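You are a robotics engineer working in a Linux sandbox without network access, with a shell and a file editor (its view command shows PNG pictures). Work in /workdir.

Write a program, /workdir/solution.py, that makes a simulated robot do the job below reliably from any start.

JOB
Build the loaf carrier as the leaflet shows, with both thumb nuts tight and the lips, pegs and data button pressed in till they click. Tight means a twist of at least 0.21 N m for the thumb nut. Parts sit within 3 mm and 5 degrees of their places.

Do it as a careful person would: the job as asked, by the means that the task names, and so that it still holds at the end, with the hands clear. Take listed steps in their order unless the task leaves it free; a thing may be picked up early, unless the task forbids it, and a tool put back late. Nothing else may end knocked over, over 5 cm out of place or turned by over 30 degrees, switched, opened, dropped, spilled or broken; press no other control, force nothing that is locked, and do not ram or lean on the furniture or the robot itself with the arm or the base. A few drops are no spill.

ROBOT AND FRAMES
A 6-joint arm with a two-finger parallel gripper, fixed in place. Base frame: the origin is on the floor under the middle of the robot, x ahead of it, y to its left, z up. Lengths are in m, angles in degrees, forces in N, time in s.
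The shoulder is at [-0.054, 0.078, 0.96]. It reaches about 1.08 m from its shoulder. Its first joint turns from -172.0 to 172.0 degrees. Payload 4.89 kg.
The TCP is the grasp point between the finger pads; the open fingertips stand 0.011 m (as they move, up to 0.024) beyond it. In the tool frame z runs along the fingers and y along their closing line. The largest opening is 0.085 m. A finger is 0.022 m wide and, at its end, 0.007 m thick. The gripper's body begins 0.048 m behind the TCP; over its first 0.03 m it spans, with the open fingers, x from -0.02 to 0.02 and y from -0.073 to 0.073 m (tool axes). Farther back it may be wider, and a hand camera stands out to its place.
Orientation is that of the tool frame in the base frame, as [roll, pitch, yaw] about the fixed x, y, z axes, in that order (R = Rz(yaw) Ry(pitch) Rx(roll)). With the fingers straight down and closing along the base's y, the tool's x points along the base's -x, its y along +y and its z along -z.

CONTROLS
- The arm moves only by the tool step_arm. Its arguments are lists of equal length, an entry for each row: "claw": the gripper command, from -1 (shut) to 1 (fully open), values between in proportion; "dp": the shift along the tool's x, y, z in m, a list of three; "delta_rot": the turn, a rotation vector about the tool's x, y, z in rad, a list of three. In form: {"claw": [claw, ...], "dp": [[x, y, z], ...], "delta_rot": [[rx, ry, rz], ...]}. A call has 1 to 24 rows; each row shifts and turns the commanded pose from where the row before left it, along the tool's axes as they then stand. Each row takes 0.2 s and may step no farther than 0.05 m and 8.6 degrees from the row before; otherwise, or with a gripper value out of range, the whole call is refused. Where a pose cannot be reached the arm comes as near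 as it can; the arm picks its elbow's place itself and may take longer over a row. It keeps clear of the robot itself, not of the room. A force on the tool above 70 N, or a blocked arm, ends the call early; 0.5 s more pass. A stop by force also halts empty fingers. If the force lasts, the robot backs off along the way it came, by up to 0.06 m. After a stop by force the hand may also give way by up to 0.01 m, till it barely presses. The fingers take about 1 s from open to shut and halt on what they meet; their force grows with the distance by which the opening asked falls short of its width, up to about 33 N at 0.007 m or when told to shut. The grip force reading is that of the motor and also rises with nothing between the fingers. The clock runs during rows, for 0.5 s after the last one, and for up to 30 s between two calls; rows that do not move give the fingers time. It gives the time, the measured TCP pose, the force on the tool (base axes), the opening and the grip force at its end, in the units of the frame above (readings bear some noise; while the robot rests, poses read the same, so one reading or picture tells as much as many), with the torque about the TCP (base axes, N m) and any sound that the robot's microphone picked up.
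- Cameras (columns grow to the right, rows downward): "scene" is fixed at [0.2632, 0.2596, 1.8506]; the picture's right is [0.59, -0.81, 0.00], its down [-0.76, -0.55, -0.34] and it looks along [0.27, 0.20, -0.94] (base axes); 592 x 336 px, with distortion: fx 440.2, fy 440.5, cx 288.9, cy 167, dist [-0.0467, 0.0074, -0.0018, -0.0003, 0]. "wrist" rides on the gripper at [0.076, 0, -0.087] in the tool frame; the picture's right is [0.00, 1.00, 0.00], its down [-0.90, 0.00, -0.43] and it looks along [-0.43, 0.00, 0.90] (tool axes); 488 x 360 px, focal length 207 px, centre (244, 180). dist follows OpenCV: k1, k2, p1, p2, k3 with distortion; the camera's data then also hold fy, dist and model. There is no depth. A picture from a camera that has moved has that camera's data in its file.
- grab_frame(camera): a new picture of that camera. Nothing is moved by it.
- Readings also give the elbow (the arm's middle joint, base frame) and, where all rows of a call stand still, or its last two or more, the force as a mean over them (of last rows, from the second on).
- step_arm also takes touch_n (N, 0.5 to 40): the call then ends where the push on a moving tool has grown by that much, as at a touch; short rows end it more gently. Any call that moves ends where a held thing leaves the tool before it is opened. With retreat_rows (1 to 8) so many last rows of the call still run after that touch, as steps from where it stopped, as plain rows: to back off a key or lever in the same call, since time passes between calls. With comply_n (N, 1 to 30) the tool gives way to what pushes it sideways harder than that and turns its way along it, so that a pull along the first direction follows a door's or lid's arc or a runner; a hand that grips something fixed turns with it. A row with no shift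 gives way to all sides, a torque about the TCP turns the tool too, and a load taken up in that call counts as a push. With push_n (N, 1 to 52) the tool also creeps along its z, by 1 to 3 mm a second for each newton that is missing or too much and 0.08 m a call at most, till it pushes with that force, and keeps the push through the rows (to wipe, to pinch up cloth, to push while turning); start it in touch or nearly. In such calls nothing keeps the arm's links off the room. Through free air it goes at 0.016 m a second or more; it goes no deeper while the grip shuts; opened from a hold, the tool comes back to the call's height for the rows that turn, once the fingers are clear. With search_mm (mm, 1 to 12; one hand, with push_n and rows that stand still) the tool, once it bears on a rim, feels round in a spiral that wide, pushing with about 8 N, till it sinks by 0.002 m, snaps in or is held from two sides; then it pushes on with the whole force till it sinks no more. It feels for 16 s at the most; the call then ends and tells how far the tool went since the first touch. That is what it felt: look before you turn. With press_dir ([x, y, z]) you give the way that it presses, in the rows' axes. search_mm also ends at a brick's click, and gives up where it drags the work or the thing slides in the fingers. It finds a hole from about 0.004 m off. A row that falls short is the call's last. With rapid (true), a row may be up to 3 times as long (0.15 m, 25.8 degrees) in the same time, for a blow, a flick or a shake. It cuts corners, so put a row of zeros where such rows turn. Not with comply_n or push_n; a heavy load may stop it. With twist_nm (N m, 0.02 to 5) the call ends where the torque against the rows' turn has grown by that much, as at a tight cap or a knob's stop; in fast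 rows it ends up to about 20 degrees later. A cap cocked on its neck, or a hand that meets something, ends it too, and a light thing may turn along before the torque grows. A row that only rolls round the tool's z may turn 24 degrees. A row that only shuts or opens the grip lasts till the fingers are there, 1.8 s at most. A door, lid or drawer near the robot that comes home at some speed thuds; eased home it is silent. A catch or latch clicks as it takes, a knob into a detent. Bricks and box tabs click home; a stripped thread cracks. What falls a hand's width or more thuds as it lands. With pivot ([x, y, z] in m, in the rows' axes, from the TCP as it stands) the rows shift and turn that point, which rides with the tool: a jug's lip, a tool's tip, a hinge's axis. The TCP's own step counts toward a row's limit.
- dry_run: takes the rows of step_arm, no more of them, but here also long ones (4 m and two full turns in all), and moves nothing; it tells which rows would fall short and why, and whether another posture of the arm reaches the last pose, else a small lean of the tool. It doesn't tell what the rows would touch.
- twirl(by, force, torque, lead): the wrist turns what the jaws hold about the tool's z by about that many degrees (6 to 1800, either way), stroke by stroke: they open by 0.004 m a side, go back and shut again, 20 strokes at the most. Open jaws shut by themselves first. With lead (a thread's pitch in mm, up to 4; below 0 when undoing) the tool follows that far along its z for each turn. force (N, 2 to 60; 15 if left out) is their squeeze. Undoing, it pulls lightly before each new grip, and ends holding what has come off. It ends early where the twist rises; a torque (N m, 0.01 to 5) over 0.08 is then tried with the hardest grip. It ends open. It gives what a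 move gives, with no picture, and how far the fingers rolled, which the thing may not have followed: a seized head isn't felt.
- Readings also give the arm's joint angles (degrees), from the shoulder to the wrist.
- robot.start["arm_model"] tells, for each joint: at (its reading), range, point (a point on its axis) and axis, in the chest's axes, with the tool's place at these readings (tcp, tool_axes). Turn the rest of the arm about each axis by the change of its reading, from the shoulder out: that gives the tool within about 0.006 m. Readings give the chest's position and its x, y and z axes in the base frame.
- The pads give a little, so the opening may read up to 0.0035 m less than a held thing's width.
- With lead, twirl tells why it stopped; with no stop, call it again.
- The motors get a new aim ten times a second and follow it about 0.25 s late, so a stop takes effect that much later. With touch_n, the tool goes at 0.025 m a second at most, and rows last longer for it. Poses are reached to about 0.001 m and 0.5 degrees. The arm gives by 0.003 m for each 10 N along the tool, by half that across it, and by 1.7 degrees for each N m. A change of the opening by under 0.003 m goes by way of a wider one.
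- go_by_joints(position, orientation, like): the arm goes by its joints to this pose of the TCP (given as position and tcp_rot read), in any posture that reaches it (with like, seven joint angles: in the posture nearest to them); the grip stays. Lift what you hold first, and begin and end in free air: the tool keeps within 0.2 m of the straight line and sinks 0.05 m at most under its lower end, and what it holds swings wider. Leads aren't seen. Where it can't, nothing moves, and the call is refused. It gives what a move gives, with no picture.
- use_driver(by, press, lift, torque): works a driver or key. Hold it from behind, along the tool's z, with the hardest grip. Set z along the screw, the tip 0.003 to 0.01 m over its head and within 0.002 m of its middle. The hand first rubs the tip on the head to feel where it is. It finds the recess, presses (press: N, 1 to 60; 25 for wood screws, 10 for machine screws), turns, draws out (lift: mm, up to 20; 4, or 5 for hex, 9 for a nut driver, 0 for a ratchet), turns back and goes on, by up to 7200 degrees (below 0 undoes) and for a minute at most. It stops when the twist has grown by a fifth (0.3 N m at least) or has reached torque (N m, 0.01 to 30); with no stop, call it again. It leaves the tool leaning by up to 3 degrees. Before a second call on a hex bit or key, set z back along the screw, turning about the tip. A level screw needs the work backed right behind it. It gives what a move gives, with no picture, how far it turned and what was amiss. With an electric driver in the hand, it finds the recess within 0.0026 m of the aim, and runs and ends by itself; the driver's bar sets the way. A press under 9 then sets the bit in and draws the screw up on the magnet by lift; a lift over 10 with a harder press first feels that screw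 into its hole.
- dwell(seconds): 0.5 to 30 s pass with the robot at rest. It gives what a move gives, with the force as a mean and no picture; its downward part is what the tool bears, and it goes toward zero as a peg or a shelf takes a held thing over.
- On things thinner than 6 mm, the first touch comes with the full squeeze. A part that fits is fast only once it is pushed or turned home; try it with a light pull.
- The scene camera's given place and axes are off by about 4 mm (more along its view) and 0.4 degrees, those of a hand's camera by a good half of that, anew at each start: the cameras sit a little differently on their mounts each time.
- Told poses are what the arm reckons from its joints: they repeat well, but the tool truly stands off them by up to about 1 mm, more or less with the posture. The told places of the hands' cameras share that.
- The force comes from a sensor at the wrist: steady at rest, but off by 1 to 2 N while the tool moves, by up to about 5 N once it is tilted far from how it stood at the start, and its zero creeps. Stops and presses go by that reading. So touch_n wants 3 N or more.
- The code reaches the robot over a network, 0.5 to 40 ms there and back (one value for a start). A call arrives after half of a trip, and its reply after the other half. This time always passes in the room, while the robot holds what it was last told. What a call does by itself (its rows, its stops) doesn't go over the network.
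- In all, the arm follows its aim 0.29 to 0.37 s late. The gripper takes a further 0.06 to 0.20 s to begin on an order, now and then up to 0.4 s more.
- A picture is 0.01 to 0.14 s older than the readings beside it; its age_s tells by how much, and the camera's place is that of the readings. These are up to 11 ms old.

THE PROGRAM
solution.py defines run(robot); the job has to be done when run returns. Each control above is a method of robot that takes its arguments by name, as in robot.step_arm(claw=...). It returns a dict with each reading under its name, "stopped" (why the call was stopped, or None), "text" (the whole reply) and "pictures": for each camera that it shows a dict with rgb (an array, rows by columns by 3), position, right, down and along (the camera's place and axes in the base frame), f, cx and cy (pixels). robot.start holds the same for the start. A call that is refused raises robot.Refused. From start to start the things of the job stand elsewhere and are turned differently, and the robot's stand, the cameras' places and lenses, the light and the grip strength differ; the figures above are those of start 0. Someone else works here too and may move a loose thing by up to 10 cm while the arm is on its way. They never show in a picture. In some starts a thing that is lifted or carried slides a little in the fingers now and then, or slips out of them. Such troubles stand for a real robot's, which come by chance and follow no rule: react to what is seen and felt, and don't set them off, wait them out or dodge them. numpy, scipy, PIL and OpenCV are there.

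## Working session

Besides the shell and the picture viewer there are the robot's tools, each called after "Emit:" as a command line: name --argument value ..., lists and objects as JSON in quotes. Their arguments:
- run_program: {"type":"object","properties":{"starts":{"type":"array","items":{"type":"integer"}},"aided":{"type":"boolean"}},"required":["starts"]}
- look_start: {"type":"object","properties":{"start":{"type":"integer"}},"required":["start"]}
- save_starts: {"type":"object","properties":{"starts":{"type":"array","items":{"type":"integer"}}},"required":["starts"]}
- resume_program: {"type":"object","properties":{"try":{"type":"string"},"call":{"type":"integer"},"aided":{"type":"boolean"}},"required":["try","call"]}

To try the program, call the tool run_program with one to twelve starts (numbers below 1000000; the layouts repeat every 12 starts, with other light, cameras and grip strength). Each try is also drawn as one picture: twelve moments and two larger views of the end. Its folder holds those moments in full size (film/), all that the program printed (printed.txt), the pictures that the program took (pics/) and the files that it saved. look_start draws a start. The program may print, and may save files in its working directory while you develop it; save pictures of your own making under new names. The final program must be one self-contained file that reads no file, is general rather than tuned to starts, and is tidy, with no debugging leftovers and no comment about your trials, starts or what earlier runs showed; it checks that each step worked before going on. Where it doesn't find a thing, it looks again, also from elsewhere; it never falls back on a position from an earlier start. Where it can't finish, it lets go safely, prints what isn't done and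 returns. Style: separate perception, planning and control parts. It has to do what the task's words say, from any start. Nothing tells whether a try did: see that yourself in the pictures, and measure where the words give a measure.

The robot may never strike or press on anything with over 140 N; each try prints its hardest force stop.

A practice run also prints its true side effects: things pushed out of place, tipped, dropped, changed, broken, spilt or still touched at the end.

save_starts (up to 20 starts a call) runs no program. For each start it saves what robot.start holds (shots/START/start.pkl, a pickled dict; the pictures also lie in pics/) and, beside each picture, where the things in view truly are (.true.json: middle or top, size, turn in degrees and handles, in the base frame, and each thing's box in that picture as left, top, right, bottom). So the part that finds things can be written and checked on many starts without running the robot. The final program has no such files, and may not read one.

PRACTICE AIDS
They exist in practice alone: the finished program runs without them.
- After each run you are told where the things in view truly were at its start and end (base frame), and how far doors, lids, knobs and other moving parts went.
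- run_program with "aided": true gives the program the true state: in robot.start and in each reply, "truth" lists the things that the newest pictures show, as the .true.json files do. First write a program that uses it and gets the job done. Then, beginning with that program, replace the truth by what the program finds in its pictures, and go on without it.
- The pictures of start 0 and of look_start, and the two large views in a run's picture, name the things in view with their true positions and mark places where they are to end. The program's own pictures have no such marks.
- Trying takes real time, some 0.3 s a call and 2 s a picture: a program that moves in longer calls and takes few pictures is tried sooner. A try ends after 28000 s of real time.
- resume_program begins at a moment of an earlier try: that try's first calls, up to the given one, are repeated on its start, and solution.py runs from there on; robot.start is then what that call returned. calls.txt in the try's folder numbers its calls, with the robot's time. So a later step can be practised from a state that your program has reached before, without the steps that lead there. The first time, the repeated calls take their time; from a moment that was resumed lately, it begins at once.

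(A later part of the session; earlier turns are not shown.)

```bash
cd /workdir; cat src/75_hand.py
```

```text
# ======================================================================
# Control, part 2: fitting a held part by feel
# ======================================================================

GIVE = 3000.0           # N/m; how the arm gives along the tool
PROBES = {'peg': (7, 20), 'button': (7, 20), 'rail': (8, 14), 'end plate': (7, 12, 17)}
ON_THREAD = 0.0105      # a nut that stands lower than this is past the end of its rod
RAIL_BLOCKED = 0.33     # N m about the TCP when one end of the rail bears on a tie rod
PAST_THREAD = 0.112     # an end plate that stands lower than this is on the plain part of its rod


def pecks(pitch, count):
    """Offsets on a honeycomb, nearest first; the first coordinate is the less certain one."""
    points = [(i + j / 2, 0.866 * j) for i in range(-5, 6) for j in range(-3, 4)]
    return pitch * np.array(sorted(points, key=lambda p: np.hypot(p[0] / 1.5, p[1]))[:count])


class Fitter:
    """Brings a held part down to its seat; `seat` is the tool's pose once it is there."""

    def __init__(self, arm, thing, seat, entry):
        self.arm, self.thing, self.seat, self.entry = arm, thing, seat, entry
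        self.goal = seat @ thing.grip
        self.slack = 0.0025 if thing.kind == 'rail' else 0.004
        self.hindered = False

    @property
    def height(self):
        return self.arm.tool[2, 3] - self.seat[2, 3]

    def _trouble(self, what):
        return Trouble(f'the {self.thing.kind} {what}', self.goal[:3, 3])

    def lower(self, height, force, step=0.002):
        """Goes down to a height over the seat, or till it pushes with a force."""
        return self.arm.straight(self.arm.level_with(self.seat[2, 3] + height), step, touch_n=force)

    def push(self, height=0.0, step=0.002):
        """Pushes down with rising forces. Tells whether the part has got to a height."""
        for force in PROBES.get(self.thing.kind, (7, 10)):
            self.lower(height - 0.003 - force / GIVE, force, step)
            if self.height < height + self.slack:
                return True
        self.hindered = True
        return False

    def work_in(self, height=0.0, step=0.002):
        """Pushes down to a height, feeling round for the hole wherever the part bears on a rim."""
        last = np.inf
        while not self.push(height, step):
            if self.height > last - 0.002:
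                raise self._trouble('does not go in')
            last = self.height
            self.arm.search()

    def peck(self, starts, attempt):
        """Makes an attempt from one pose after the other, till one of them works."""
        arm = self.arm
        for i, start in enumerate(starts):
            if i:
                arm.straight(arm.level_with(start[2, 3]), 0.006)
                arm.straight(start)
            if attempt():
                return
        raise self._trouble('does not go in')

    def line_up(self, tool):
        self.arm.straight(tool, 0.004, touch_n=7)
        if self.arm.tool[2, 3] > tool[2, 3] + 0.003:
            raise self._trouble('meets something too early')
        self.arm.settle(tool)

    def set_down(self):
        """Stands the part on a flat surface."""
        self.line_up(shifted(self.seat, 0.01 * Z))
        self.lower(-0.012, 4)

    def stow(self):
        """Puts the part in a slot of its rack, pushing only if it does not go in freely."""
        self.line_up(shifted(self.seat, (self.entry + 0.005) * Z))
        if self.lower(0.0, 4) and self.height > 0.002:
            self.work_in()

    def insert(self):
        kind = self.thing.kind
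        if kind == 'rail':
            self.thread_rail()
        else:
            self.line_up(shifted(self.seat, (self.entry + 0.005) * Z))
        if kind == 'nut':
            across = unit(self.arm.aim[:3, 0] * (1, 1, 0))
            self.peck([shifted(self.arm.aim, a * across + b * np.cross(Z, across))
                       for a, b in pecks(0.0012, 9)], self.roll_on)
        elif self.entry == TIE_TOP:
            self.thread_plate()
        else:
            self.work_in()

    def click(self):
        """Presses ever harder till the part clicks. Tells whether it has."""
        for force in (15, 25, 33):
            if 'snap' not in self.arm.heard:
                self.lower(-0.003 - force / GIVE, force)
        return 'snap' in self.arm.heard

    def roll_on(self):
        """Rolls a nut, pushing lightly, till it sinks to where the thread takes it."""
        arm = self.arm
        self.lower(0.003, 4)
        axis = apply(arm.aim, self.thing.grip[:3, 3])
        arm.run([turned(arm.aim, Z, -8 * k, axis) for k in range(1, 12)], push_n=5)
        return self.height < ON_THREAD

    def thread_plate(self):
        """Puts an end plate over its tie rod, slides it down and swings it on to the dowel."""
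        self.work_in(PAST_THREAD)
        self.work_in(DOWEL_HEIGHT + 0.01, 0.005)
        rod, start = apply(self.goal, (FENCE_X, 0, 0)), self.arm.level_with(self.seat[2, 3] + 0.02)
        self.peck([turned(start, Z, swing, rod) for swing in (0, 0.8, -0.8, 1.6, -1.6, 2.6, -2.6)],
                  lambda: self.push() or (self.height < DOWEL_HEIGHT - 0.003 and self.rock(rod)))

    def rock(self, pivot):
        """Rocks a part that sticks, pushing on. Tells whether it has got to its seat."""
        arm = self.arm
        rows = [turned(arm.aim, axis, angle, pivot) for axis in self.goal[:3, :3].T[::-1]
                for angle in (0.7, 0.7, -0.7, -0.7, 0)]
        arm.run(rows, push_n=12, press_dir=(-arm.aim[2, :3]).tolist())
        return self.height < self.slack

    def thread_rail(self):
        """Puts the rail over the tie rods, one end after the other. An end that bears on
        its rod shows as a torque, long before the force is large enough to be felt."""
        arm, across, along = self.arm, self.goal[:3, 0], self.goal[:3, 1]
        end = apply(self.goal, (0, END_Y, 0))

        def slanted(tool, drop):
            return turned(tool, across, np.degrees(drop / (2 * END_Y)), end + self.entry * Z)

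        def sinks(pose_at):
            free, start = arm.torque @ across, arm.aim
            for depth in (0.003, 0.005, 0.007, 0.009):
                arm.run([pose_at(start, depth)])
                if abs(arm.torque @ across - free) > RAIL_BLOCKED:
                    return False
            return True

        self.line_up(slanted(shifted(self.seat, (self.entry + 0.003) * Z), -0.009))
        self.peck([shifted(arm.aim, a * across + b * along) for a, b in pecks(0.0009, 23)],
                  lambda: sinks(lambda tool, depth: shifted(tool, -depth * Z)))
        self.peck([shifted(turned(arm.aim, Z, np.degrees(a / (2 * END_Y)), end), 0.4 * b * along)
                   for a, b in pecks(0.0009, 23)], lambda: sinks(slanted))


# ======================================================================
# Control, part 3: taking, carrying and fastening parts
# ======================================================================

TIGHT = 0.3             # N m
NUT_OPENING = 0.048


class Hand:
    """Moves about the scene and works on it, checking each step."""

    def __init__(self, arm, eyes, planner, scene):
        self.arm, self.eyes, self.planner, self.scene = arm, eyes, planner, scene
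        self.load = self.hold = self.grip = self.site = None
        self.tries = 0

    @property
    def askew(self):
        """Whether the held part does not sit between the pads as it should."""
        return not -0.004 < self.arm.opening - self.hold.width < 0.002

    def space(self, opening=None):
        return self.planner.space(self.arm.opening if opening is None else opening, self.load)

    def go(self, goal, opening=None):
        """Goes to a pose round all that is known, opening or shutting empty fingers meanwhile."""
        arm, space = self.arm, self.space(opening)
        if opening is not None and space.clearance(arm.aim, 0.005) < 0.004:
            self.rise()
        path = space.route(arm.aim, goal)
        if path is None:
            self.rise()
            path = space.route(arm.aim, goal)
        if path is None:
            raise Trouble('there is no free way')
        if opening is not None:
            arm.order_opening(opening)
        if arm.follow(path):
            raise Trouble('the arm was stopped on its way', arm.tool[:3, 3])
        arm.resync()

    def rise(self, by=0.05, step=0.012):
        self.arm.straight(self.space().climb(self.arm.aim, by)[-1], step, rest=1)

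    def back_off(self):
        self.arm.aim = self.arm.tool
        self.arm.straight(backed(self.arm.aim), 0.012, rest=2)

    def close_on(self, tool, width, name, slack=0.003):
        """Comes in along the fingers and shuts them on something of a given width."""
        arm, opening = self.arm, self.arm.opening
        arm.straight(backed(tool, 0.034))
        arm.straight(tool, 0.005, touch_n=8)
        fault = 'out of reach or blocked' if gap(arm.tool, tool)[0] > 0.003 else None
        if not fault:
            arm.set_opening(0.0)
            fault = None if -0.004 < arm.opening - width < slack else 'not between the fingers'
        if fault:
            arm.set_opening(opening)
            self.back_off()
            raise Trouble(f'the {name} is {fault}', tool[:3, 3])

    # ---- carrying -------------------------------------------------------

    def carry(self, move):
        self.take(move.thing, move.pick, move.hold)
        self.deliver(move.site)

    def take(self, thing, pick, hold):
        arm, eyes = self.arm, self.eyes
        thing.T = thing.T @ pick.spin
        relative = inverse(thing.T) @ pick.tool
        thing.failed.add(id(hold))
        self.go(backed(pick.tool), pick.opening)
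        view = eyes.look()
        if eyes.shows(view, thing) and eyes.track(thing, [view]) < thing.doubt:
            thing.doubt -= 0.15
            thing.failed.remove(id(hold))
            raise Trouble(f'the {thing.kind} does not look as expected', thing.middle)
        skew = angle_between(relative[:3, 1], hold.tool[:3, 1])
        self.close_on(thing.T @ relative, hold.width, thing.kind, 0.003 + 0.0006 * skew)
        thing.grip = aligned(inverse(arm.tool) @ thing.T, hold)
        self.load, self.hold, self.site, self.tries = thing, hold, None, 0
        self.grip, arm.held = Grip(thing, self.scene.things), min(hold.width, arm.opening)
        arm.straight(shifted(arm.aim, PULL_OUT * Z), 0.006, rest=2)
        for _ in range(4):
            if self.askew:          # its slot may still keep it from turning
                self.grip.touched = True
                self.rise(0.01, 0.003)
        if self.askew:
            raise Trouble(f'the {thing.kind} is held askew')
        self.grip.update(eyes.look())

    def deliver(self, site):
        """Puts the held part on one of a site's goals and lets it go."""
        arm, thing, self.site = self.arm, self.load, site
        drop = self.hover(site)
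        goal = frame_of(site) @ drop.goal @ drop.spin
        fitter = Fitter(arm, thing, goal @ inverse(thing.grip), site.entry)
        mounting, arm.heard, clicked = site.base is self.scene.floor, '', False
        try:
            (fitter.insert if mounting else fitter.stow if site.entry else fitter.set_down)()
            if mounting and thing.kind in SNAPS:
                clicked = fitter.click()
                if not clicked and fitter.height < SEATED:
                    self.heed_silence(goal)
            elif fitter.hindered:
                self.check_grip(goal)
        except Trouble:
            arm.held, self.grip.touched = None, True
            arm.straight(arm.level_with(fitter.seat[2, 3] + site.entry + HOVER), 0.008)
            raise
        self.let_go(goal)
        if mounting:
            self.scene.mount(thing, drop.goal, clicked)
        if mounting and thing.kind == 'nut':
            return self.tighten(thing)
        self.back_off()
        if mounting:
            self.check_seat(thing)
        elif self.eyes.track(thing, [self.eyes.look()]) < GOOD_MATCH:
            raise Trouble(f'the {thing.kind} is not seen as it was put', thing.middle)

    def way_down(self, site):
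        """How the part, as it is held now, can be put on one of a site's goals; or None."""
        return self.planner.drop(self.load, self.load.grip, self.arm.opening, site, slack=0.002)

    def hover(self, site):
        """Holds the part over its goal, and looks at both till they are as expected."""
        thing, eyes = self.load, self.eyes
        for _ in range(4):
            drop = self.way_down(site)
            if drop is None:
                raise Trouble(f'the {thing.kind} cannot be put down as it is held')

            def over():
                seat = frame_of(site) @ drop.goal @ drop.spin @ inverse(thing.grip)
                return shifted(seat, (site.entry + HOVER) * Z)

            self.go(over())
            view = eyes.look()
            self.grip.update(view)
            if site.base is self.scene.floor:
                self.check_floor(view, thing.shape.solids.moved(site.base.T @ drop.goal))
            distance, angle = gap(over(), self.arm.tool)
            if distance < 0.006 and angle < 3:
                return drop
        raise Trouble(f'the {thing.kind} keeps moving in the fingers')

    def let_go(self, at):
        self.arm.set_opening(self.arm.opening + 2 * RELEASE)
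        self.arm.aim = self.arm.tool
        self.load.T, self.load.grip, self.load.failed = at, None, set()
        self.load = None

    def put_down(self, point):
        """Lowers the part as it is held over a point of the bench, and lets go at the touch."""
        arm, thing = self.arm, self.load
        R = turn(Z, heading(point - self.planner.chain.base[:2]) - heading(-arm.aim[:3, 0]))
        R = R @ arm.aim[:3, :3]
        low = thing.shape.extent(R @ thing.grip[:3, :3])[0][2] + (R @ thing.grip[:3, 3])[2]
        self.go(pose((*point, BENCH_Z + 0.06 - min(low, -0.03)), R))
        arm.straight(arm.level_with(BENCH_Z), 0.004, touch_n=4)
        self.let_go(arm.tool @ thing.grip)
        self.back_off()
        raise Trouble(f'the {thing.kind} has been put down unsteadily', thing.middle)

    def take_stock(self):
        """After a setback: finds out whether the part is still held, and strikes it off if not."""
        arm = self.arm
        if self.load:
            arm.held = None
            arm.run([arm.aim] * 3)
            if arm.opening > 0.004:
                arm.held = arm.opening
            else:
                self.scene.things.remove(self.load)
                self.load = None
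        arm.resync()

    # ---- checking and fastening -----------------------------------------

    def heed_silence(self, goal):
        """A part that has gone down without a click is tried once more. If a lip stays silent,
        it is upside down."""
        thing = self.load
        if thing.kind == 'lip' and self.tries:
            thing.grip = thing.grip @ TURNED_OVER
            self.grip = Grip(thing, self.scene.things)
        if thing.kind == 'lip' or not self.tries:
            raise Trouble(f'the {thing.kind} does not click', goal[:3, 3])

    def check_grip(self, goal):
        """Makes sure that the held part has gone in, and has not just slid in the fingers."""
        self.grip.touched = True
        self.grip.update(self.eyes.look())
        distance, angle = gap(self.arm.tool @ self.load.grip, goal)
        if distance > 0.006 or angle > 5:
            raise Trouble(f'the {self.load.kind} has slid in the fingers', goal[:3, 3])

    def check_floor(self, view, focus=None):
        match = self.eyes.track_floor([view], focus=focus)
        if match is not None and match < FLOOR_MATCH:
            raise Trouble('the floor is not where it was', self.scene.floor.p)

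    def height_of(self, thing):
        """How far a mounted part stands over its seat."""
        view = self.eyes.look()
        self.check_floor(view)
        height = self.eyes.height(thing, [view])
        if height is None:
            raise Trouble(f'the {thing.kind} is not seen in its place', thing.middle)
        return height

    def check_seat(self, thing):
        if self.height_of(thing) > SEATED and thing.kind not in SNAPS:
            thing.fast = False

    def fasten(self, thing):
        if thing.kind == 'nut':
            above = self.planner.over_nut(shifted(thing.T, 0.007 * Z))
            self.go(backed(above), NUT_OPENING)
            self.tighten(thing)
        else:
            self.press(thing)

    def press(self, thing):
        """Presses a part home with the shut fingertips. If it will not go, it counts as loose."""
        arm = self.arm
        top = apply(thing.T, (0, 0, thing.shape.skin[:, 2].max()))
        tool = self.planner.reach_for(top + 0.008 * Z, 0.0, 0.0, (0, 15, 30), without=[thing])
        if tool is None:
            raise Trouble(f'the {thing.kind} cannot be pressed')
        self.go(shifted(tool, 0.03 * Z), 0.0)
        arm.heard, force = '', 38 if thing.kind in SNAPS else 12
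        arm.straight(shifted(tool, -(0.011 + force / GIVE) * Z), 0.003, touch_n=force)
        arm.straight(shifted(tool, 0.04 * Z), rest=2)
        height = self.height_of(thing)
        thing.fast = 'snap' in arm.heard or height < (SEATED / 2 if thing.kind in SNAPS else SEATED)
        if not thing.fast:
            thing.place, thing.T = None, shifted(thing.T, height * Z)

    def tighten(self, nut):
        """Screws a nut down from its rod's end till the twist rises and it sits on the rail."""
        arm, tight = self.arm, False
        arm.set_opening(NUT_OPENING)
        try:
            for _ in range(8):
                height = self.height_of(nut)
                if tight and height < SEATED:
                    nut.fast = True
                    return
                tool = self.planner.over_nut(shifted(nut.T, height * Z), heading(-arm.aim[:3, 0]))
                if gap(arm.tool, tool)[0] > 0.01 and arm.straight(backed(tool, 0.004), 0.005, touch_n=8):
                    break
                arm.settle(tool)
                if tight:
                    arm.twirl(-270, 2 * TIGHT)
                tight = arm.twirl(1800, TIGHT)
            raise Trouble('the nut does not get tight', nut.middle)
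        finally:
            last_joint = np.degrees(self.planner.chain.joints(arm.aim)[0][0, 5])
            arm.straight(turned(backed(arm.aim), Z, 0.15 * last_joint), rest=1)

    def rake(self, stroke):
        """Draws a part along with the shut fingertips. Tells whether it may have been met."""
        arm = self.arm
        self.go(shifted(stroke.tool, 0.03 * Z), 0.0)
        touched = arm.straight(shifted(stroke.tool, -0.005 * bool(stroke.force) * Z), 0.002, touch_n=4)
        if touched or not stroke.force:
            arm.straight(shifted(arm.aim, -stroke.force / GIVE * Z), 0.002)
            arm.straight(shifted(arm.aim, stroke.shift), 0.003, touch_n=20)
        arm.straight(shifted(arm.aim, 0.03 * Z), 0.005, rest=1)
        return bool(touched) or not stroke.force

    def pull_floor(self, drag):
        """Takes the floor by a tie rod and slides it over the bench."""
        arm, floor = self.arm, self.scene.floor
        tool = self.planner.pull(self.scene, drag.rod, drag.shift)
        if tool is None:
            raise Trouble('the tie rod cannot be taken')
        relative = inverse(floor.T) @ tool
        self.go(backed(tool), ROD_OPENING)
        self.check_floor(self.eyes.look())
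        self.close_on(floor.T @ relative, 0.008, 'tie rod')
        before = arm.tool[:3, 3]
        arm.straight(shifted(arm.aim, drag.shift), 0.004, touch_n=35)
        *_, after = dragged(floor.T, drag.rod, (arm.tool[:3, 3] - before) * (1, 1, 0))
        self.scene.set_floor(after)
        arm.set_opening(ROD_OPENING)
        self.back_off()
```

```bash
cd /workdir; cat src/80_job.py src/90_run.py; cat t40.py
```

```text
# ======================================================================
# Control, part 4: looking round
# ======================================================================

HIGH = 1.15             # the hand is above everything on the bench at this height
HEADROOM = {'end plate': 0.16, 'divider': 0.11}     # for a missing part that may stand anywhere

# Views as (x, y) from the floor's middle, distance, yaw and lean.
TOUR = [(-0.08, -0.5, 0.3, -90, 0), (-0.16, -0.4, 0.3, 0, 0), (0.1, -0.36, 0.32, 0, 5),
        (-0.03, -0.17, 0.25, -90, 0), (-0.16, -0.13, 0.25, 0, 0), (-0.06, -0.08, 0.22, 170, 0),
        (-0.06, 0.08, 0.22, 150, 15), (-0.03, 0.17, 0.25, 90, 10), (-0.01, 0, 0.22, 0, 40),
        (0.1, 0.1, 0.3, 0, 15), (-0.16, 0.14, 0.25, 0, 0), (-0.13, 0.42, 0.32, 30, 15)]
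FLOOR_VIEWS = [(0, 0.12, 0.27, 0, 25), (0, -0.12, 0.27, 0, 25), (0, 0, 0.33, 0, 0)]


class Scout:
    """Takes the camera to where it can see what is needed."""

    def __init__(self, hand):
        self.hand, self.eyes, self.scene = hand, hand.eyes, hand.scene
        self.planner, self.rounds = hand.planner, itertools.count()

    def views(self, stations):
        """Pictures from (target, distance, yaw, lean), in the order that suits the arm."""
        hand, here = self.hand, self.hand.arm.aim[:3, 3]
        if np.linalg.norm(stations[-1][0] - here) < np.linalg.norm(stations[0][0] - here):
            stations = stations[::-1]
        opening, views = None if hand.load else FULL_OPENING, []
        lowest = LOW + max(height * bool(self.scene.missing(kind)) for kind, height in HEADROOM.items())
        for station in stations:
            space = hand.space(opening)
            tool = self.planner.vantage(space, lowest, *station)
            if tool is not None and space.route(hand.arm.aim, tool):
                hand.go(tool, opening)
                views.append(self.eyes.look())
        return views

    def from_above(self, swing=0):
        return self.views([(turn(Z, a + swing / 4) @ (0.74, 0, BENCH_Z), 0.52, a + 90 - swing, 0)
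                           for a in (-22, 3, 28, 53)])

    def round_floor(self, stations, swing=0):
        T = self.scene.floor.T
        return self.views([(apply(T, (x, y, 0)), distance, heading(T[:3, 0]) + yaw + swing, lean)
                           for x, y, distance, yaw, lean in stations])

    def close_by(self, point):
        outward = heading(point - self.planner.chain.base) + 25 * (next(self.rounds) % 3 - 1)
        return self.views([(point, 0.3, outward - 70, 0), (point, 0.18, outward - 25, 48),
                           (point, 0.19, outward, 12), (point, 0.19, outward + 80, 25)])

    def survey(self):
        """Finds the large things, the camera's seat and then the small parts."""
        hand, eyes = self.hand, self.eyes
        first = [eyes.look()]
        hand.arm.straight(hand.arm.level_with(max(HIGH, hand.arm.aim[2, 3])), 0.03)
        views = []
        for swing in (0, 45, -45):
            views += self.from_above(swing)
            missing = eyes.find_fixtures(views)
            if not missing:
                break
        if set(missing) - {'leaflet'}:
            raise Impasse(f'not found: {", ".join(missing)}')
        views += first + self.round_floor(TOUR)
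        eyes.calibrate(views)
        self.make_sure(eyes.find_missing(views))

    def make_sure(self, things, enough=GOOD_MATCH):
        """Takes a closer look at those parts that were not seen well enough or lie askew."""
        for thing in things:
            if thing in self.scene.things and (thing.match < enough or rank(thing) % 1):
                self.eyes.reconsider(thing, self.close_by(thing.middle))

    def search(self, kind):
        """Looks all over the bench, from other sides each time, till no part of a kind is missing."""
        for swing in (0, 50, -50):
            if swing < 0:
                self.scene.phantoms.clear()
            views = self.round_floor(TOUR, swing) + self.from_above(swing)
            for thing in self.scene.loose(kind) if swing else ():
                self.eyes.reconsider(thing, views)
            self.make_sure(self.eyes.find_missing(views), SURE_MATCH)
            if not self.scene.missing(kind):
                return
        raise Impasse(f'a {kind} is nowhere to be seen')

    def locate_floor(self):
        eyes = self.eyes
        views = self.round_floor(FLOOR_VIEWS)
        match, T = eyes.track_floor(views, 0.012, 3) or 0.0, self.scene.floor.T
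        if match < GOOD_MATCH and eyes.find_floor(views + self.from_above()):
            views = self.round_floor(FLOOR_VIEWS)
            if (eyes.track_floor(views, 0.006, 1.5) or 0.0) < match:
                self.scene.set_floor(T)
        return views

    def review(self, point):
        """Looks again at everything round a point where something went wrong."""
        point = np.array([point[0], point[1], min(point[2], LOW + 0.02)])
        near_floor = inside_rim(self.scene.floor, point[:2]) > -0.05
        views = (self.locate_floor() if near_floor else []) + self.close_by(point)
        for thing in list(self.scene.things):
            if (thing.kind in PLACES and thing.grip is None
                    and thing.solids().distance([point])[0] < (0.1 if thing.place is None else 0.03)):
                self.eyes.reconsider(thing, views)
        self.make_sure(self.eyes.find_missing(views, 0.42), SURE_MATCH)

    def inspect_carrier(self):
        """Checks that all mounted parts are still in their seats."""
        views = self.locate_floor()
        for thing in self.scene.mounted():
            height = self.eyes.height(thing, nearest_views(views, thing.middle, 3))
            if height is None or height > SEATED:
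                self.eyes.reconsider(thing, views + self.close_by(thing.middle))


# ======================================================================
# The job
# ======================================================================

class Job:
    """Builds the carrier in the leaflet's order and sorts out what goes wrong."""

    def __init__(self, robot):
        self.scene, self.arm = Scene(), Arm(robot)
        self.planner = Planner(Chain(robot.start), self.scene.things)
        self.strategy = Strategy(self.planner, self.scene)
        self.hand = Hand(self.arm, Eyes(robot, self.arm, self.scene), self.planner, self.scene)
        self.scout = Scout(self.hand)

    def build(self):
        kinds = list(PLACES)
        self.scout.survey()
        self.mount(kinds[:1])
        self.persist(self.bring_floor_near, 6)
        for thing in self.scene.loose(*STUBBY):
            self.persist(lambda: self.bring_out(thing), 2)
        self.mount(kinds[:kinds.index('rail')], inspect=True)
        self.mount(kinds[:kinds.index('nut')])
        self.persist(self.bring_floor_near, 6)
        self.mount(kinds, inspect=True)

    def mount(self, kinds, inspect=False):
        """Gets all parts of some kinds mounted and fast, in their order."""
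        for kind in kinds:
            if not self.persist(lambda: self.advance(kind), 2 * len(PLACES[kind]) + 12):
                raise Impasse(f'the {kind} could not be mounted')
        if inspect:
            self.persist(lambda: self.scout.inspect_carrier() or True, 2)
            self.mount(kinds)

    def persist(self, step, limit):
        """Repeats a step till it reports that all is done. Tells whether it has."""
        trouble = None
        for _ in range(limit):
            try:
                if trouble or self.hand.load:
                    self.recover(trouble and trouble.where)
                trouble = None
                if step():
                    return True
            except Trouble as setback:
                print(f'Setback: {setback}.')
                trouble = setback
        return False

    def recover(self, where):
        hand = self.hand
        hand.take_stock()
        if where is not None:
            self.scout.review(where)
        if hand.load:
            hand.tries += 1
            self.unload([hand.site] if hand.site and hand.tries == 1 else [])

    def unload(self, sites):
        """Takes the held part to the first site that will do, or else sets it aside."""
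        hand, thing = self.hand, self.hand.load
        sites = sites + self.strategy.parking_sites(thing)[max(hand.tries - 2, 0):]
        for site in sites:
            if not hand.askew and hand.way_down(site):
                return hand.deliver(site)
        hand.put_down(self.strategy.emptiest_spot(thing))

    # ---- steps: each does one thing, or tells that nothing is left to do ----

    def advance(self, kind):
        scene = self.scene
        unfastened = [t for t in scene.mounted(kind) if not t.fast]
        if unfastened:
            self.hand.fasten(unfastened[0])
        elif not scene.free_places(kind):
            return True
        elif scene.missing(kind):
            self.scout.search(kind)
        else:
            move = self.strategy.toward_carrier(kind)
            if move is None:
                self.loosen(min(scene.loose(kind), key=lambda t: t.strokes))
            elif len(move.thing.failed) >= 3:
                self.loosen(move.thing)
            else:
                self.hand.carry(move)
        return False

    def loosen(self, thing):
        """Draws a part into the open that cannot be taken where it lies."""
        where, stroke = thing.middle, self.strategy.stroke(thing)
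        thing.failed, thing.strokes = set(), thing.strokes + 1
        if not (self.hand.rake(stroke) if stroke else thing.strokes < 3):
            self.scene.strike_off(thing)
        raise Trouble(f'the {thing.kind} could not be taken where it lay', where)

    def bring_floor_near(self):
        drag = self.strategy.drag()
        if drag is None:
            return True
        move = next(filter(None, map(self.strategy.parking, self.strategy.in_floors_way())), None)
        if move:
            self.hand.carry(move)
        else:
            self.hand.pull_floor(drag)
            self.scout.locate_floor()
        return False

    def bring_out(self, thing):
        """Moves a small part aside now if the carrier would be in the way of it later."""
        if thing in self.scene.things and self.strategy.shut_in_later(thing):
            move = self.strategy.parking(thing)
            if move:
                self.hand.carry(move)
        return True

    def finish(self):
        """Lets go of whatever is still held, takes the hand clear and reports."""
        hand = self.hand
        if hand.load:
            hand.site = None
            self.persist(lambda: True, 4)
        if hand.load:
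            self.arm.held = None
            self.arm.straight(self.arm.level_with(BENCH_Z), 0.004, touch_n=4)
            hand.let_go(self.arm.tool @ hand.load.grip)
            hand.back_off()
        hand.rise(max(HIGH - self.arm.aim[2, 3], 0.0))
        undone = {kind: len(places) - sum(t.fast for t in self.scene.mounted(kind))
                  for kind, places in PLACES.items()}
        left = ', '.join(f'{count} x {kind}' for kind, count in undone.items() if count)
        print(f'Not mounted and fast: {left}.' if left else 'The loaf carrier is built.')


def run(robot):
    job = Job(robot)
    try:
        job.build()
    except (Impasse, Trouble, robot.Refused) as trouble:
        print(f'Stopping: {trouble}.')
    finally:
        job.finish()
# crosswise held rods: list updates
from rp import *
def cases():
    for name in sorted(os.path.basename(p) for p in glob.glob('runs/030_*')+glob.glob('runs/028_*')+glob.glob('runs/02[123]_*')):
        R=Run(name); first=None
        for n,(i,f,w) in R.pics.items():
            if i+2<len(R.L) and R.L[i+1].startswith(' was rod') :
                c=next(x for x in R.L[i::-1] if 'CARRY' in x); lean=float(re.search(r'lean (\d+)',c).group(1))
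                if lean<35 or 'rod [' not in c or tilt(parse_thing(c).T)<60: continue
                if not first or first[0]!=c: first=(c,parse_thing(R.L[i+1]).T)
                yield R,n,lean,first[1],parse_thing(R.L[i+1]).T,parse_thing(R.L[i+2]).T,R.L[i+2]
if __name__=='__main__':
    for R,n,lean,G0,was,now,l in cases():
        m=re.search(r'believed \[(.*?)\]',l); v=R.view(n)
        true=apply(v.tool@now,SHAPES['rod'].middle)+nums(m.group(1))/1000; loc=apply(inverse(v.tool),true)
        print(R.name[1:3],R.name[9:],n,'L%.0f'%lean,'slid' if 'slid=True' in l else '    ',re.search(r' m(\S+)',l).group(1),'true-G0',((loc-apply(G0,SHAPES['rod'].middle))*1000).round(),'true-now',((loc-apply(now,SHAPES['rod'].middle))*1000).round())
```

```bash
cd /workdir; cat src/60_grasps.py
```

```text
# ======================================================================
# Planning, part 2: how to hold a part and how to put it in its place
# ======================================================================

BACK_OFF = 0.045        # the straight way along the fingers to and from a part
PULL_OUT = 0.018        # the straight lift that frees a part from its rack
HOVER = 0.02            # height of the last look over the entry
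RELEASE = 0.004         # how far each finger opens to let go
ROD_OPENING = 0.03      # the opening with which a tie rod is approached
SIGHT_SLANT = 6.0       # degrees between the fingers and the middle of the camera's free view

Hold = namedtuple('Hold', 'cost tool width lean purchase')
Pick = namedtuple('Pick', 'cost tool opening spin')
Site = namedtuple('Site', 'base goals entry')       # goals are poses on a base thing, if any
Drop = namedtuple('Drop', 'cost goal spin')
Move = namedtuple('Move', 'cost thing pick hold site')
Stroke = namedtuple('Stroke', 'thing tool shift force')     # without force, it hooks from behind


def _holds(anchors, closings, width, bites, lean_cost, approach=-Z):
    """Tool poses in a part's frame. The pads close on an anchor and reach past it by a bite."""
    leans = [0] + [k * a for a in (7, 15, 25, 35, 45, 55, 70, 90, 120, 135, 150) for k in (1, -1)]
    holds = []
    for (anchor, cost), y, lean, bite in itertools.product(anchors, closings, leans + [180], bites):
        z = turn(y, lean) @ approach
        tcp = np.array(anchor) - z * (fingertip_z(width) - bite)
        cost += lean_cost * abs(lean) + 300 * (bites[0] - bite)
        holds.append(Hold(cost, pose(tcp, np.stack([np.cross(y, z), y, z], 1)), width,
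                          angle_between(z, -Z), None))
    return holds


def _end_on(hold):
    """Tells whether the camera would look along the part's axis, and not see it slide."""
    return abs(unit(CAMERA_AT - PINCH) @ hold.tool[2, :3]) > np.cos(np.radians(35))


def _purchase(kind, hold):
    """How far in from their rims the pads bear on a part."""
    x, back = (grid((0.01, 0.001), (0.018, 0.001)) + (0, 0.018)).T
    inside, solids = np.minimum(0.011 - np.abs(x), back), SHAPES[kind].solids.moved(inverse(hold.tool))
    faces = [np.column_stack([x, 0 * x + side * (hold.width / 2 - 0.00025), fingertip_z(hold.width) - back])
             for side in (-1, 1)]
    return min(inside[solids.distance(face) < 0].max(initial=0) for face in faces)


def _ranked(kind, holds):
    """The holds that give enough purchase, the best first."""
    rated = [(hold, _purchase(kind, hold)) for hold in holds]
    return sorted((hold._replace(cost=hold.cost + 300 * max(0.006 - purchase, 0), purchase=purchase)
                   for hold, purchase in rated if purchase > 0.0015), key=lambda hold: hold.cost)


HOLDS = {kind: _ranked(kind, holds) for kind, holds in {
    'lip': _holds([((0, y, 0.009), 100 * abs(y)) for y in (0, -0.015, 0.015, -0.03, 0.03)],
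                  [X], 0.014, (0.006, 0.003, 0.0, -0.003), 0.05)
    + _holds([((0, y, 0.008), 3) for y in (-0.03, 0.03)], [Z], 0.016, (0.003, 0.0, -0.003), 0.02, -X),
    'divider': _holds([((0, 0, 0.056), 0), ((-0.024, 0, 0.05), 1), ((0.024, 0, 0.05), 1)],
                      [Y], 0.01, (0.012, 0.006), 0.02)
    + _holds([((0, 0, 0.042), 4), ((0, 0, 0.014), 5)], [X], 0.08, (0.0035, 0.0, -0.003, -0.0057), 0.02),
    'end plate': _holds([((0.009, 0, 0.096), 0), ((-0.004, 0, 0.098), 0.4), ((0.045, 0, 0.098), 1.5),
                         ((-0.046, 0, 0.056), 3), ((-0.053, 0, 0.063), 5), ((0, 0, 0.07), 4)],
                        [Y, -Y], 0.016, (0.016, 0.011, 0.006), 0.015)
    + [h for side in (Y, -Y) for h in
       _holds([((-0.04, 0, 0.038), 5)], [Z, -Z], 0.076, (0.005, 0.002, -0.0015), 0.02, side)],
    'rod': [h for h in _holds([((0, 0, 0.098), 0), ((0, 0, 0.07), 2)], [Y], 0.012,
                              (0.014, 0.0045, 0.0005, -0.002, -0.0043), 0.05) if not _end_on(h)],
    'rail': _holds([((0, y, 0.004), 100 * abs(y)) for y in (0, -0.02, 0.02)],
                   [X], 0.04, (0.008, 0.004, 0.002), 0.1),
    'nut': _holds([((0, 0, 0.013), 0)], [Y], 0.032, (0.006, 0.003, 0.0, -0.0015, -0.003), 0.05),
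    'peg': _holds([((0, 0, 0.0205), 0)], [Y], 0.02, (0.0175, 0.008, 0.004, 0.001), 0.05)
    + _holds([((0, 0, 0.0125), 3.5)], [Y], 0.02, (0.0048, 0.003, 0.0014), 0.05),
    'button': _holds([((0, 0, 0.009), 0)], [Y], 0.024, (0.006, 0.003, 0.0, -0.002), 0.05)
    + _holds([((0, 0, 0.0118), 1.5)], [Y], 0.024, (0.004,), 0.05),
}.items()}

# For mounting, the fingers point roughly the way of the push, and a part that takes a push
# sits well between the pads. A divider is held by its faces, and an end plate by its tall part,
# or else it jams on its tie rod.
MAX_LEAN = {'lip': 35, 'divider': 45, 'end plate': 55, 'rod': 55, 'rail': 15, 'nut': 0,
            'peg': 55, 'button': 55}
MOUNTING_HOLDS = {kind: [h for h in holds if h.lean < MAX_LEAN[kind] + 0.1 and h.width < 0.05
                         and (kind not in SNAPS + ('rod',) or h.purchase > 0.0075)
                         and (kind != 'end plate' or h.tool[2, 3] > 0.09)]
                  for kind, holds in HOLDS.items()}


@lru_cache(maxsize=None)
def symmetries(kind):
    """The motions, in a part's frame, that leave it as it is."""
    spins = range(0, 360, 15) if kind in ROUND else (0,) if kind == 'end plate' else (0, 180)
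    ends = [np.eye(4)] + [pose((0, 0, RAIL_Z), turn(X, 180))] * (kind == 'rod')
    return np.array([pose(R=turn(Z, a)) @ end for a in spins for end in ends])


def backed(tool, by=BACK_OFF):
    return shifted(tool, -by * tool[:3, 2])


def aligned(grip, hold):
    """A part's pose in the tool frame once the closing pads have squared and centred it."""
    anchor = apply(hold.tool, PINCH)
    R = rotation_between(grip[:3, :3] @ hold.tool[:3, 1], Y) @ grip[:3, :3]
    return pose(apply(grip, anchor) * (1, 0, 1) - R @ anchor, R)


def frame_of(site):
    return site.base.T if site.base else np.eye(4)


def rolls(thing):
    return thing.kind in ROUND and abs(thing.T[2, 2]) < 0.5


def from_above(tools, sideways):
    """Tells which tool poses point downward enough, with their closing line about level."""
    return (tools[..., 2, 2] < -0.3) & (np.abs(tools[..., 2, 1]) < sideways)


class Planner:
    """Chooses grasps and places among the things as they are believed to stand."""

    def __init__(self, chain, things):
        self.chain, self.things = chain, things

    def space(self, opening, load=None, without=()):
        return Space(self.chain, [t for t in self.things if t not in without], opening, load)

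    def vantage(self, space, lowest, target, distance, yaw, lean):
        """A pose above a height from which the camera sees a target, along a line that leans
        toward `yaw`."""
        changes = sorted(itertools.product((0, 1, 2, 4), (0, 1, -1, 2, -2, 4, -4), (0, 1, -1, 2, 3)),
                         key=lambda c: np.abs(c).sum())
        for farther, swing, slant in changes:
            R = facing(yaw + 20 * swing, lean + 12 * slant - SIGHT_SLANT)
            sight = facing(yaw + 20 * swing, lean + 12 * slant)[:, 2]
            tool = pose(target - (distance + 0.04 * farther) * sight - R @ CAMERA_AT, R)
            if (tool[2, 3] > lowest and self.chain.spare(tool)[0] > 0.012
                    and space.clearance(tool, 0.03) >= 0.03):
                return tool
        return None

    def _strain(self, tools, lift):
        """A cost for poses near the end of the arm's reach (infinite beyond it), and a
        small one that keeps the last joint near the middle of its range."""
        q, spare = self.chain.joints(tools)
        for by in (-BACK_OFF * tools[:, :3, 2], lift * Z):
            moved = tools.copy()
            moved[:, :3, 3] += by
            spare = np.minimum(spare, self.chain.spare(moved))
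        cost = 150 * np.maximum(0.02 - spare, 0) + 0.1 * np.abs(q[:, 5])
        cost += 3 * np.maximum(np.abs(q[:, 5]) - 2.6, 0)
        return np.where(spare > LEAST_SPARE, cost, np.inf)

    @staticmethod
    def _tightness(space, tool, way):
        """A cost for little room round the hand at a pose and on its way; infinite for none."""
        if space.clearance(tool, 0.001, False) < 0.001:
            return np.inf
        least = 0.008
        for T in [shifted(tool, 0.005 * Z)] + way:
            least = space.clearance(T, least, False)
            if least < 0.0012:
                return np.inf
        return 5 * (1 - least / 0.008) ** 2

    @staticmethod
    def _blindness(space, tool, point):
        """A cost for a pose from which other things hide a point from the camera."""
        return float(space.solids.hide(apply(tool, CAMERA_AT), np.array([point]))[0])

    def pick(self, thing, hold, bound=np.inf, skews=(0,)):
        """The best way to come at a thing for a given hold, or None."""
        spins = symmetries(thing.kind)
        spins = spins[from_above(thing.T @ spins @ hold.tool, 0.65)]
        options = [(turned(T, Z, skew, apply(T, PINCH)), skew, S)
                   for S, T in zip(spins, thing.T @ spins @ hold.tool) for skew in skews]
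        if not options:
            return None
        costs = self._strain(np.array([T for T, *_ in options]), PULL_OUT)
        costs += [0.25 * abs(skew) + 0.3 * (1 + T[2, 2]) + 3 * abs(T[2, 1]) for T, skew, _ in options]
        if costs.min() >= bound:
            return None
        best, own = None, thing.solids()
        most = (FULL_OPENING - hold.width) / 2
        margins = sorted({min(m, most) for m in (0.016, 0.011, 0.008, 0.005, 0.003)}, reverse=True)
        shut = self.space(hold.width, without=[thing])
        for i in np.argsort(costs):
            tool, skew, spin = options[i]
            if costs[i] >= bound:
                break
            if any(shut.clearance(shifted(tool, h * Z), 0.001) < 0.001 for h in (0, PULL_OUT)):
                continue
            way = [backed(tool, by) for by in (0.015, 0.03, BACK_OFF)]
            costs[i] += self._blindness(shut, way[-1], thing.middle)
            for margin in margins:
                if margin > 0.008 and not skew:
                    continue
                space = shut.opened(hold.width + 2 * margin)
                room = min(space.hand.clearance(T, own, 0.008) for T in (tool, way[0]))
                cost = costs[i] + 3 * (1 - room / 0.008) ** 2 if room > 0.002 else np.inf
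                if cost < bound:
                    cost += self._tightness(space, tool, way)
                if cost < bound:
                    bound, best = cost, Pick(cost, tool, hold.width + 2 * margin, spin)
        return best

    def _drops(self, kind, grip, site):
        """The tool poses within reach that put a held part on a goal, cheapest first."""
        spins = symmetries(kind)
        tools = frame_of(site) @ np.array(site.goals)[:, None] @ spins @ inverse(grip)
        index = np.argwhere(from_above(tools, 0.2))
        tools = tools[tuple(index.T)]
        costs = self._strain(tools, site.entry + HOVER) + 0.01 * index[:, 0]
        costs += 3 * np.abs(tools[:, 2, 1])
        return [(tools[i], Drop(costs[i], site.goals[index[i, 0]], spins[index[i, 1]]))
                for i in np.argsort(costs) if np.isfinite(costs[i])]

    def drop(self, thing, grip, width, site, bound=np.inf, slack=0.0):
        """The best way to put a thing, held with a grip, on one of a site's goals; or None.
        The hand may be short of room below it by a slack."""
        shut, best = self.space(width, without=[thing]), None
        space = shut.opened(min(width + 2 * RELEASE, FULL_OPENING))
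        for tool, option in self._drops(thing.kind, grip, site):
            if option.cost >= bound:
                break
            tool = shifted(tool, slack * Z)
            if shut.clearance(tool, 0.001) >= 0.001:
                down = [shifted(tool, h * Z) for h in np.arange(site.entry + HOVER, 0.01, -0.03)]
                cost = option.cost + self._blindness(shut, down[0], (down[0] @ grip)[:3, 3])
                cost += self._tightness(space, tool, [backed(tool, 0.02), backed(tool)] + down)
                if cost < bound:
                    bound, best = cost, option._replace(cost=cost)
        return best

    def move(self, thing, site, holds=HOLDS, skews=(0,), bound=np.inf):
        """The cheapest way to take a thing to a site, or None."""
        best = None
        for hold in holds[thing.kind] if site.goals else ():
            if hold.cost >= bound - 0.3:
                break
            grip = inverse(hold.tool)
            if id(hold) in thing.failed or not self._drops(thing.kind, grip, site):
                continue
            pick = self.pick(thing, hold, bound - hold.cost, skews)
            drop = pick and self.drop(thing, grip, hold.width, site, bound - hold.cost - pick.cost)
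            if drop:
                bound = hold.cost + pick.cost + drop.cost
                best = Move(bound, thing, pick, hold, site)
        return best

    def reach_for(self, point, opening, bite, leans, without=()):
        """A pose with room round it whose fingertips reach past a point by a bite, or None."""
        space, outward = self.space(opening, without=without), heading(point - self.chain.base)
        for lean, swing in itertools.product(leans, (0, 30, -30, 60, -60, 90, -90, 135, -135)):
            R = facing(outward + swing, lean)
            tool = pose(point + (bite - fingertip_z(opening)) * R[:, 2], R)
            way = [backed(tool, by) for by in (0.015, 0.03, BACK_OFF)]
            if self._strain(tool[None], 0)[0] < 2 and self._tightness(space, tool, way) < 1.5:
                return tool
        return None

    def stroke(self, thing, shift):
        """How the lowest edge of the shut fingertips can draw a part along: from behind if there
        is room, else by pressing on it. A part that rolls escapes a pressing edge soon."""
        way, own, space = unit(shift), thing.solids(), self.space(0.0, without=[thing])
        skin = apply(thing.T, thing.shape.skin)
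        rear, low = ((thing.middle - skin) @ way).max(), skin[:, 2].min() + 0.003
        sideways = (0, 0.03, -0.03) if thing.kind == 'rod' else (0,)
        swings = sorted(np.arange(-180, 180, 20), key=lambda a: abs(wrap(a, 180)))
        for behind, lean, aside, swing in itertools.product(
                (rear + 0.011, rear + 0.004, 0.7 * rear, 0.35 * rear, 0), (10, 28, 45, -35, -55),
                sideways, swings):
            R = facing(heading(-way) + swing, lean)
            point = thing.middle - behind * way + aside * np.cross(Z, way)
            tool = pose(np.r_[point[:2], low] - R @ (0.011 * np.sign(lean), 0, fingertip_z(0.0)), R)
            if (self._strain(tool[None], 0.03)[0] > 2
                    or space.clearance(shifted(tool, 0.03 * Z), 0.001) < 0.001):
                continue
            rise = next(h for h in np.arange(0, 0.3, 0.0007)
                        if space.hand.clearance(shifted(tool, h * Z), own, 0.001) > 0)
            hooks, tool = behind > rear, shifted(tool, rise * Z)
            if hooks and low + rise > thing.middle[2] + 0.001:
                continue
            trail = behind + 0.0075 * abs(R[:, 1] @ way)
            by = min(2 * trail + 0.003, np.linalg.norm(shift)) * way if rolls(thing) and not hooks else shift
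            by = by + hooks * (behind - rear) * way
            path = Space.line(shifted(tool, 0.025 * Z), tool) + Space.line(tool, shifted(tool, by))
            if space.passes(path, 0.0008) and max(space.way_out(path[0])[1], default=0) > 0.025:
                return Stroke(thing, tool, by, 0 if hooks else 5 if rolls(thing) else 12)
        return None

    def pull(self, scene, rod, shift):
        """A pose that takes the floor by a tie rod, as low as there is room for the pull."""
        beside = self.space(ROD_OPENING, without=[scene.floor] + scene.mounted())
        for height, lean in itertools.product((0.03, 0.06, 0.134), (0, 15, 30, 45)):
            tool = self.reach_for(apply(scene.floor.T, rod + height * Z), ROD_OPENING, 0.008, [lean])
            if tool is not None and beside.passes(Space.line(tool, shifted(tool, shift)), 0.004):
                return tool
        return None

    def over_nut(self, T, yaw=None):
        """The pose that turns a nut at T."""
        yaw = heading(T[:3, 3] - self.chain.base) if yaw is None else yaw
        return pose(apply(T, HOLDS['nut'][0].tool[:3, 3]), facing(yaw))
```

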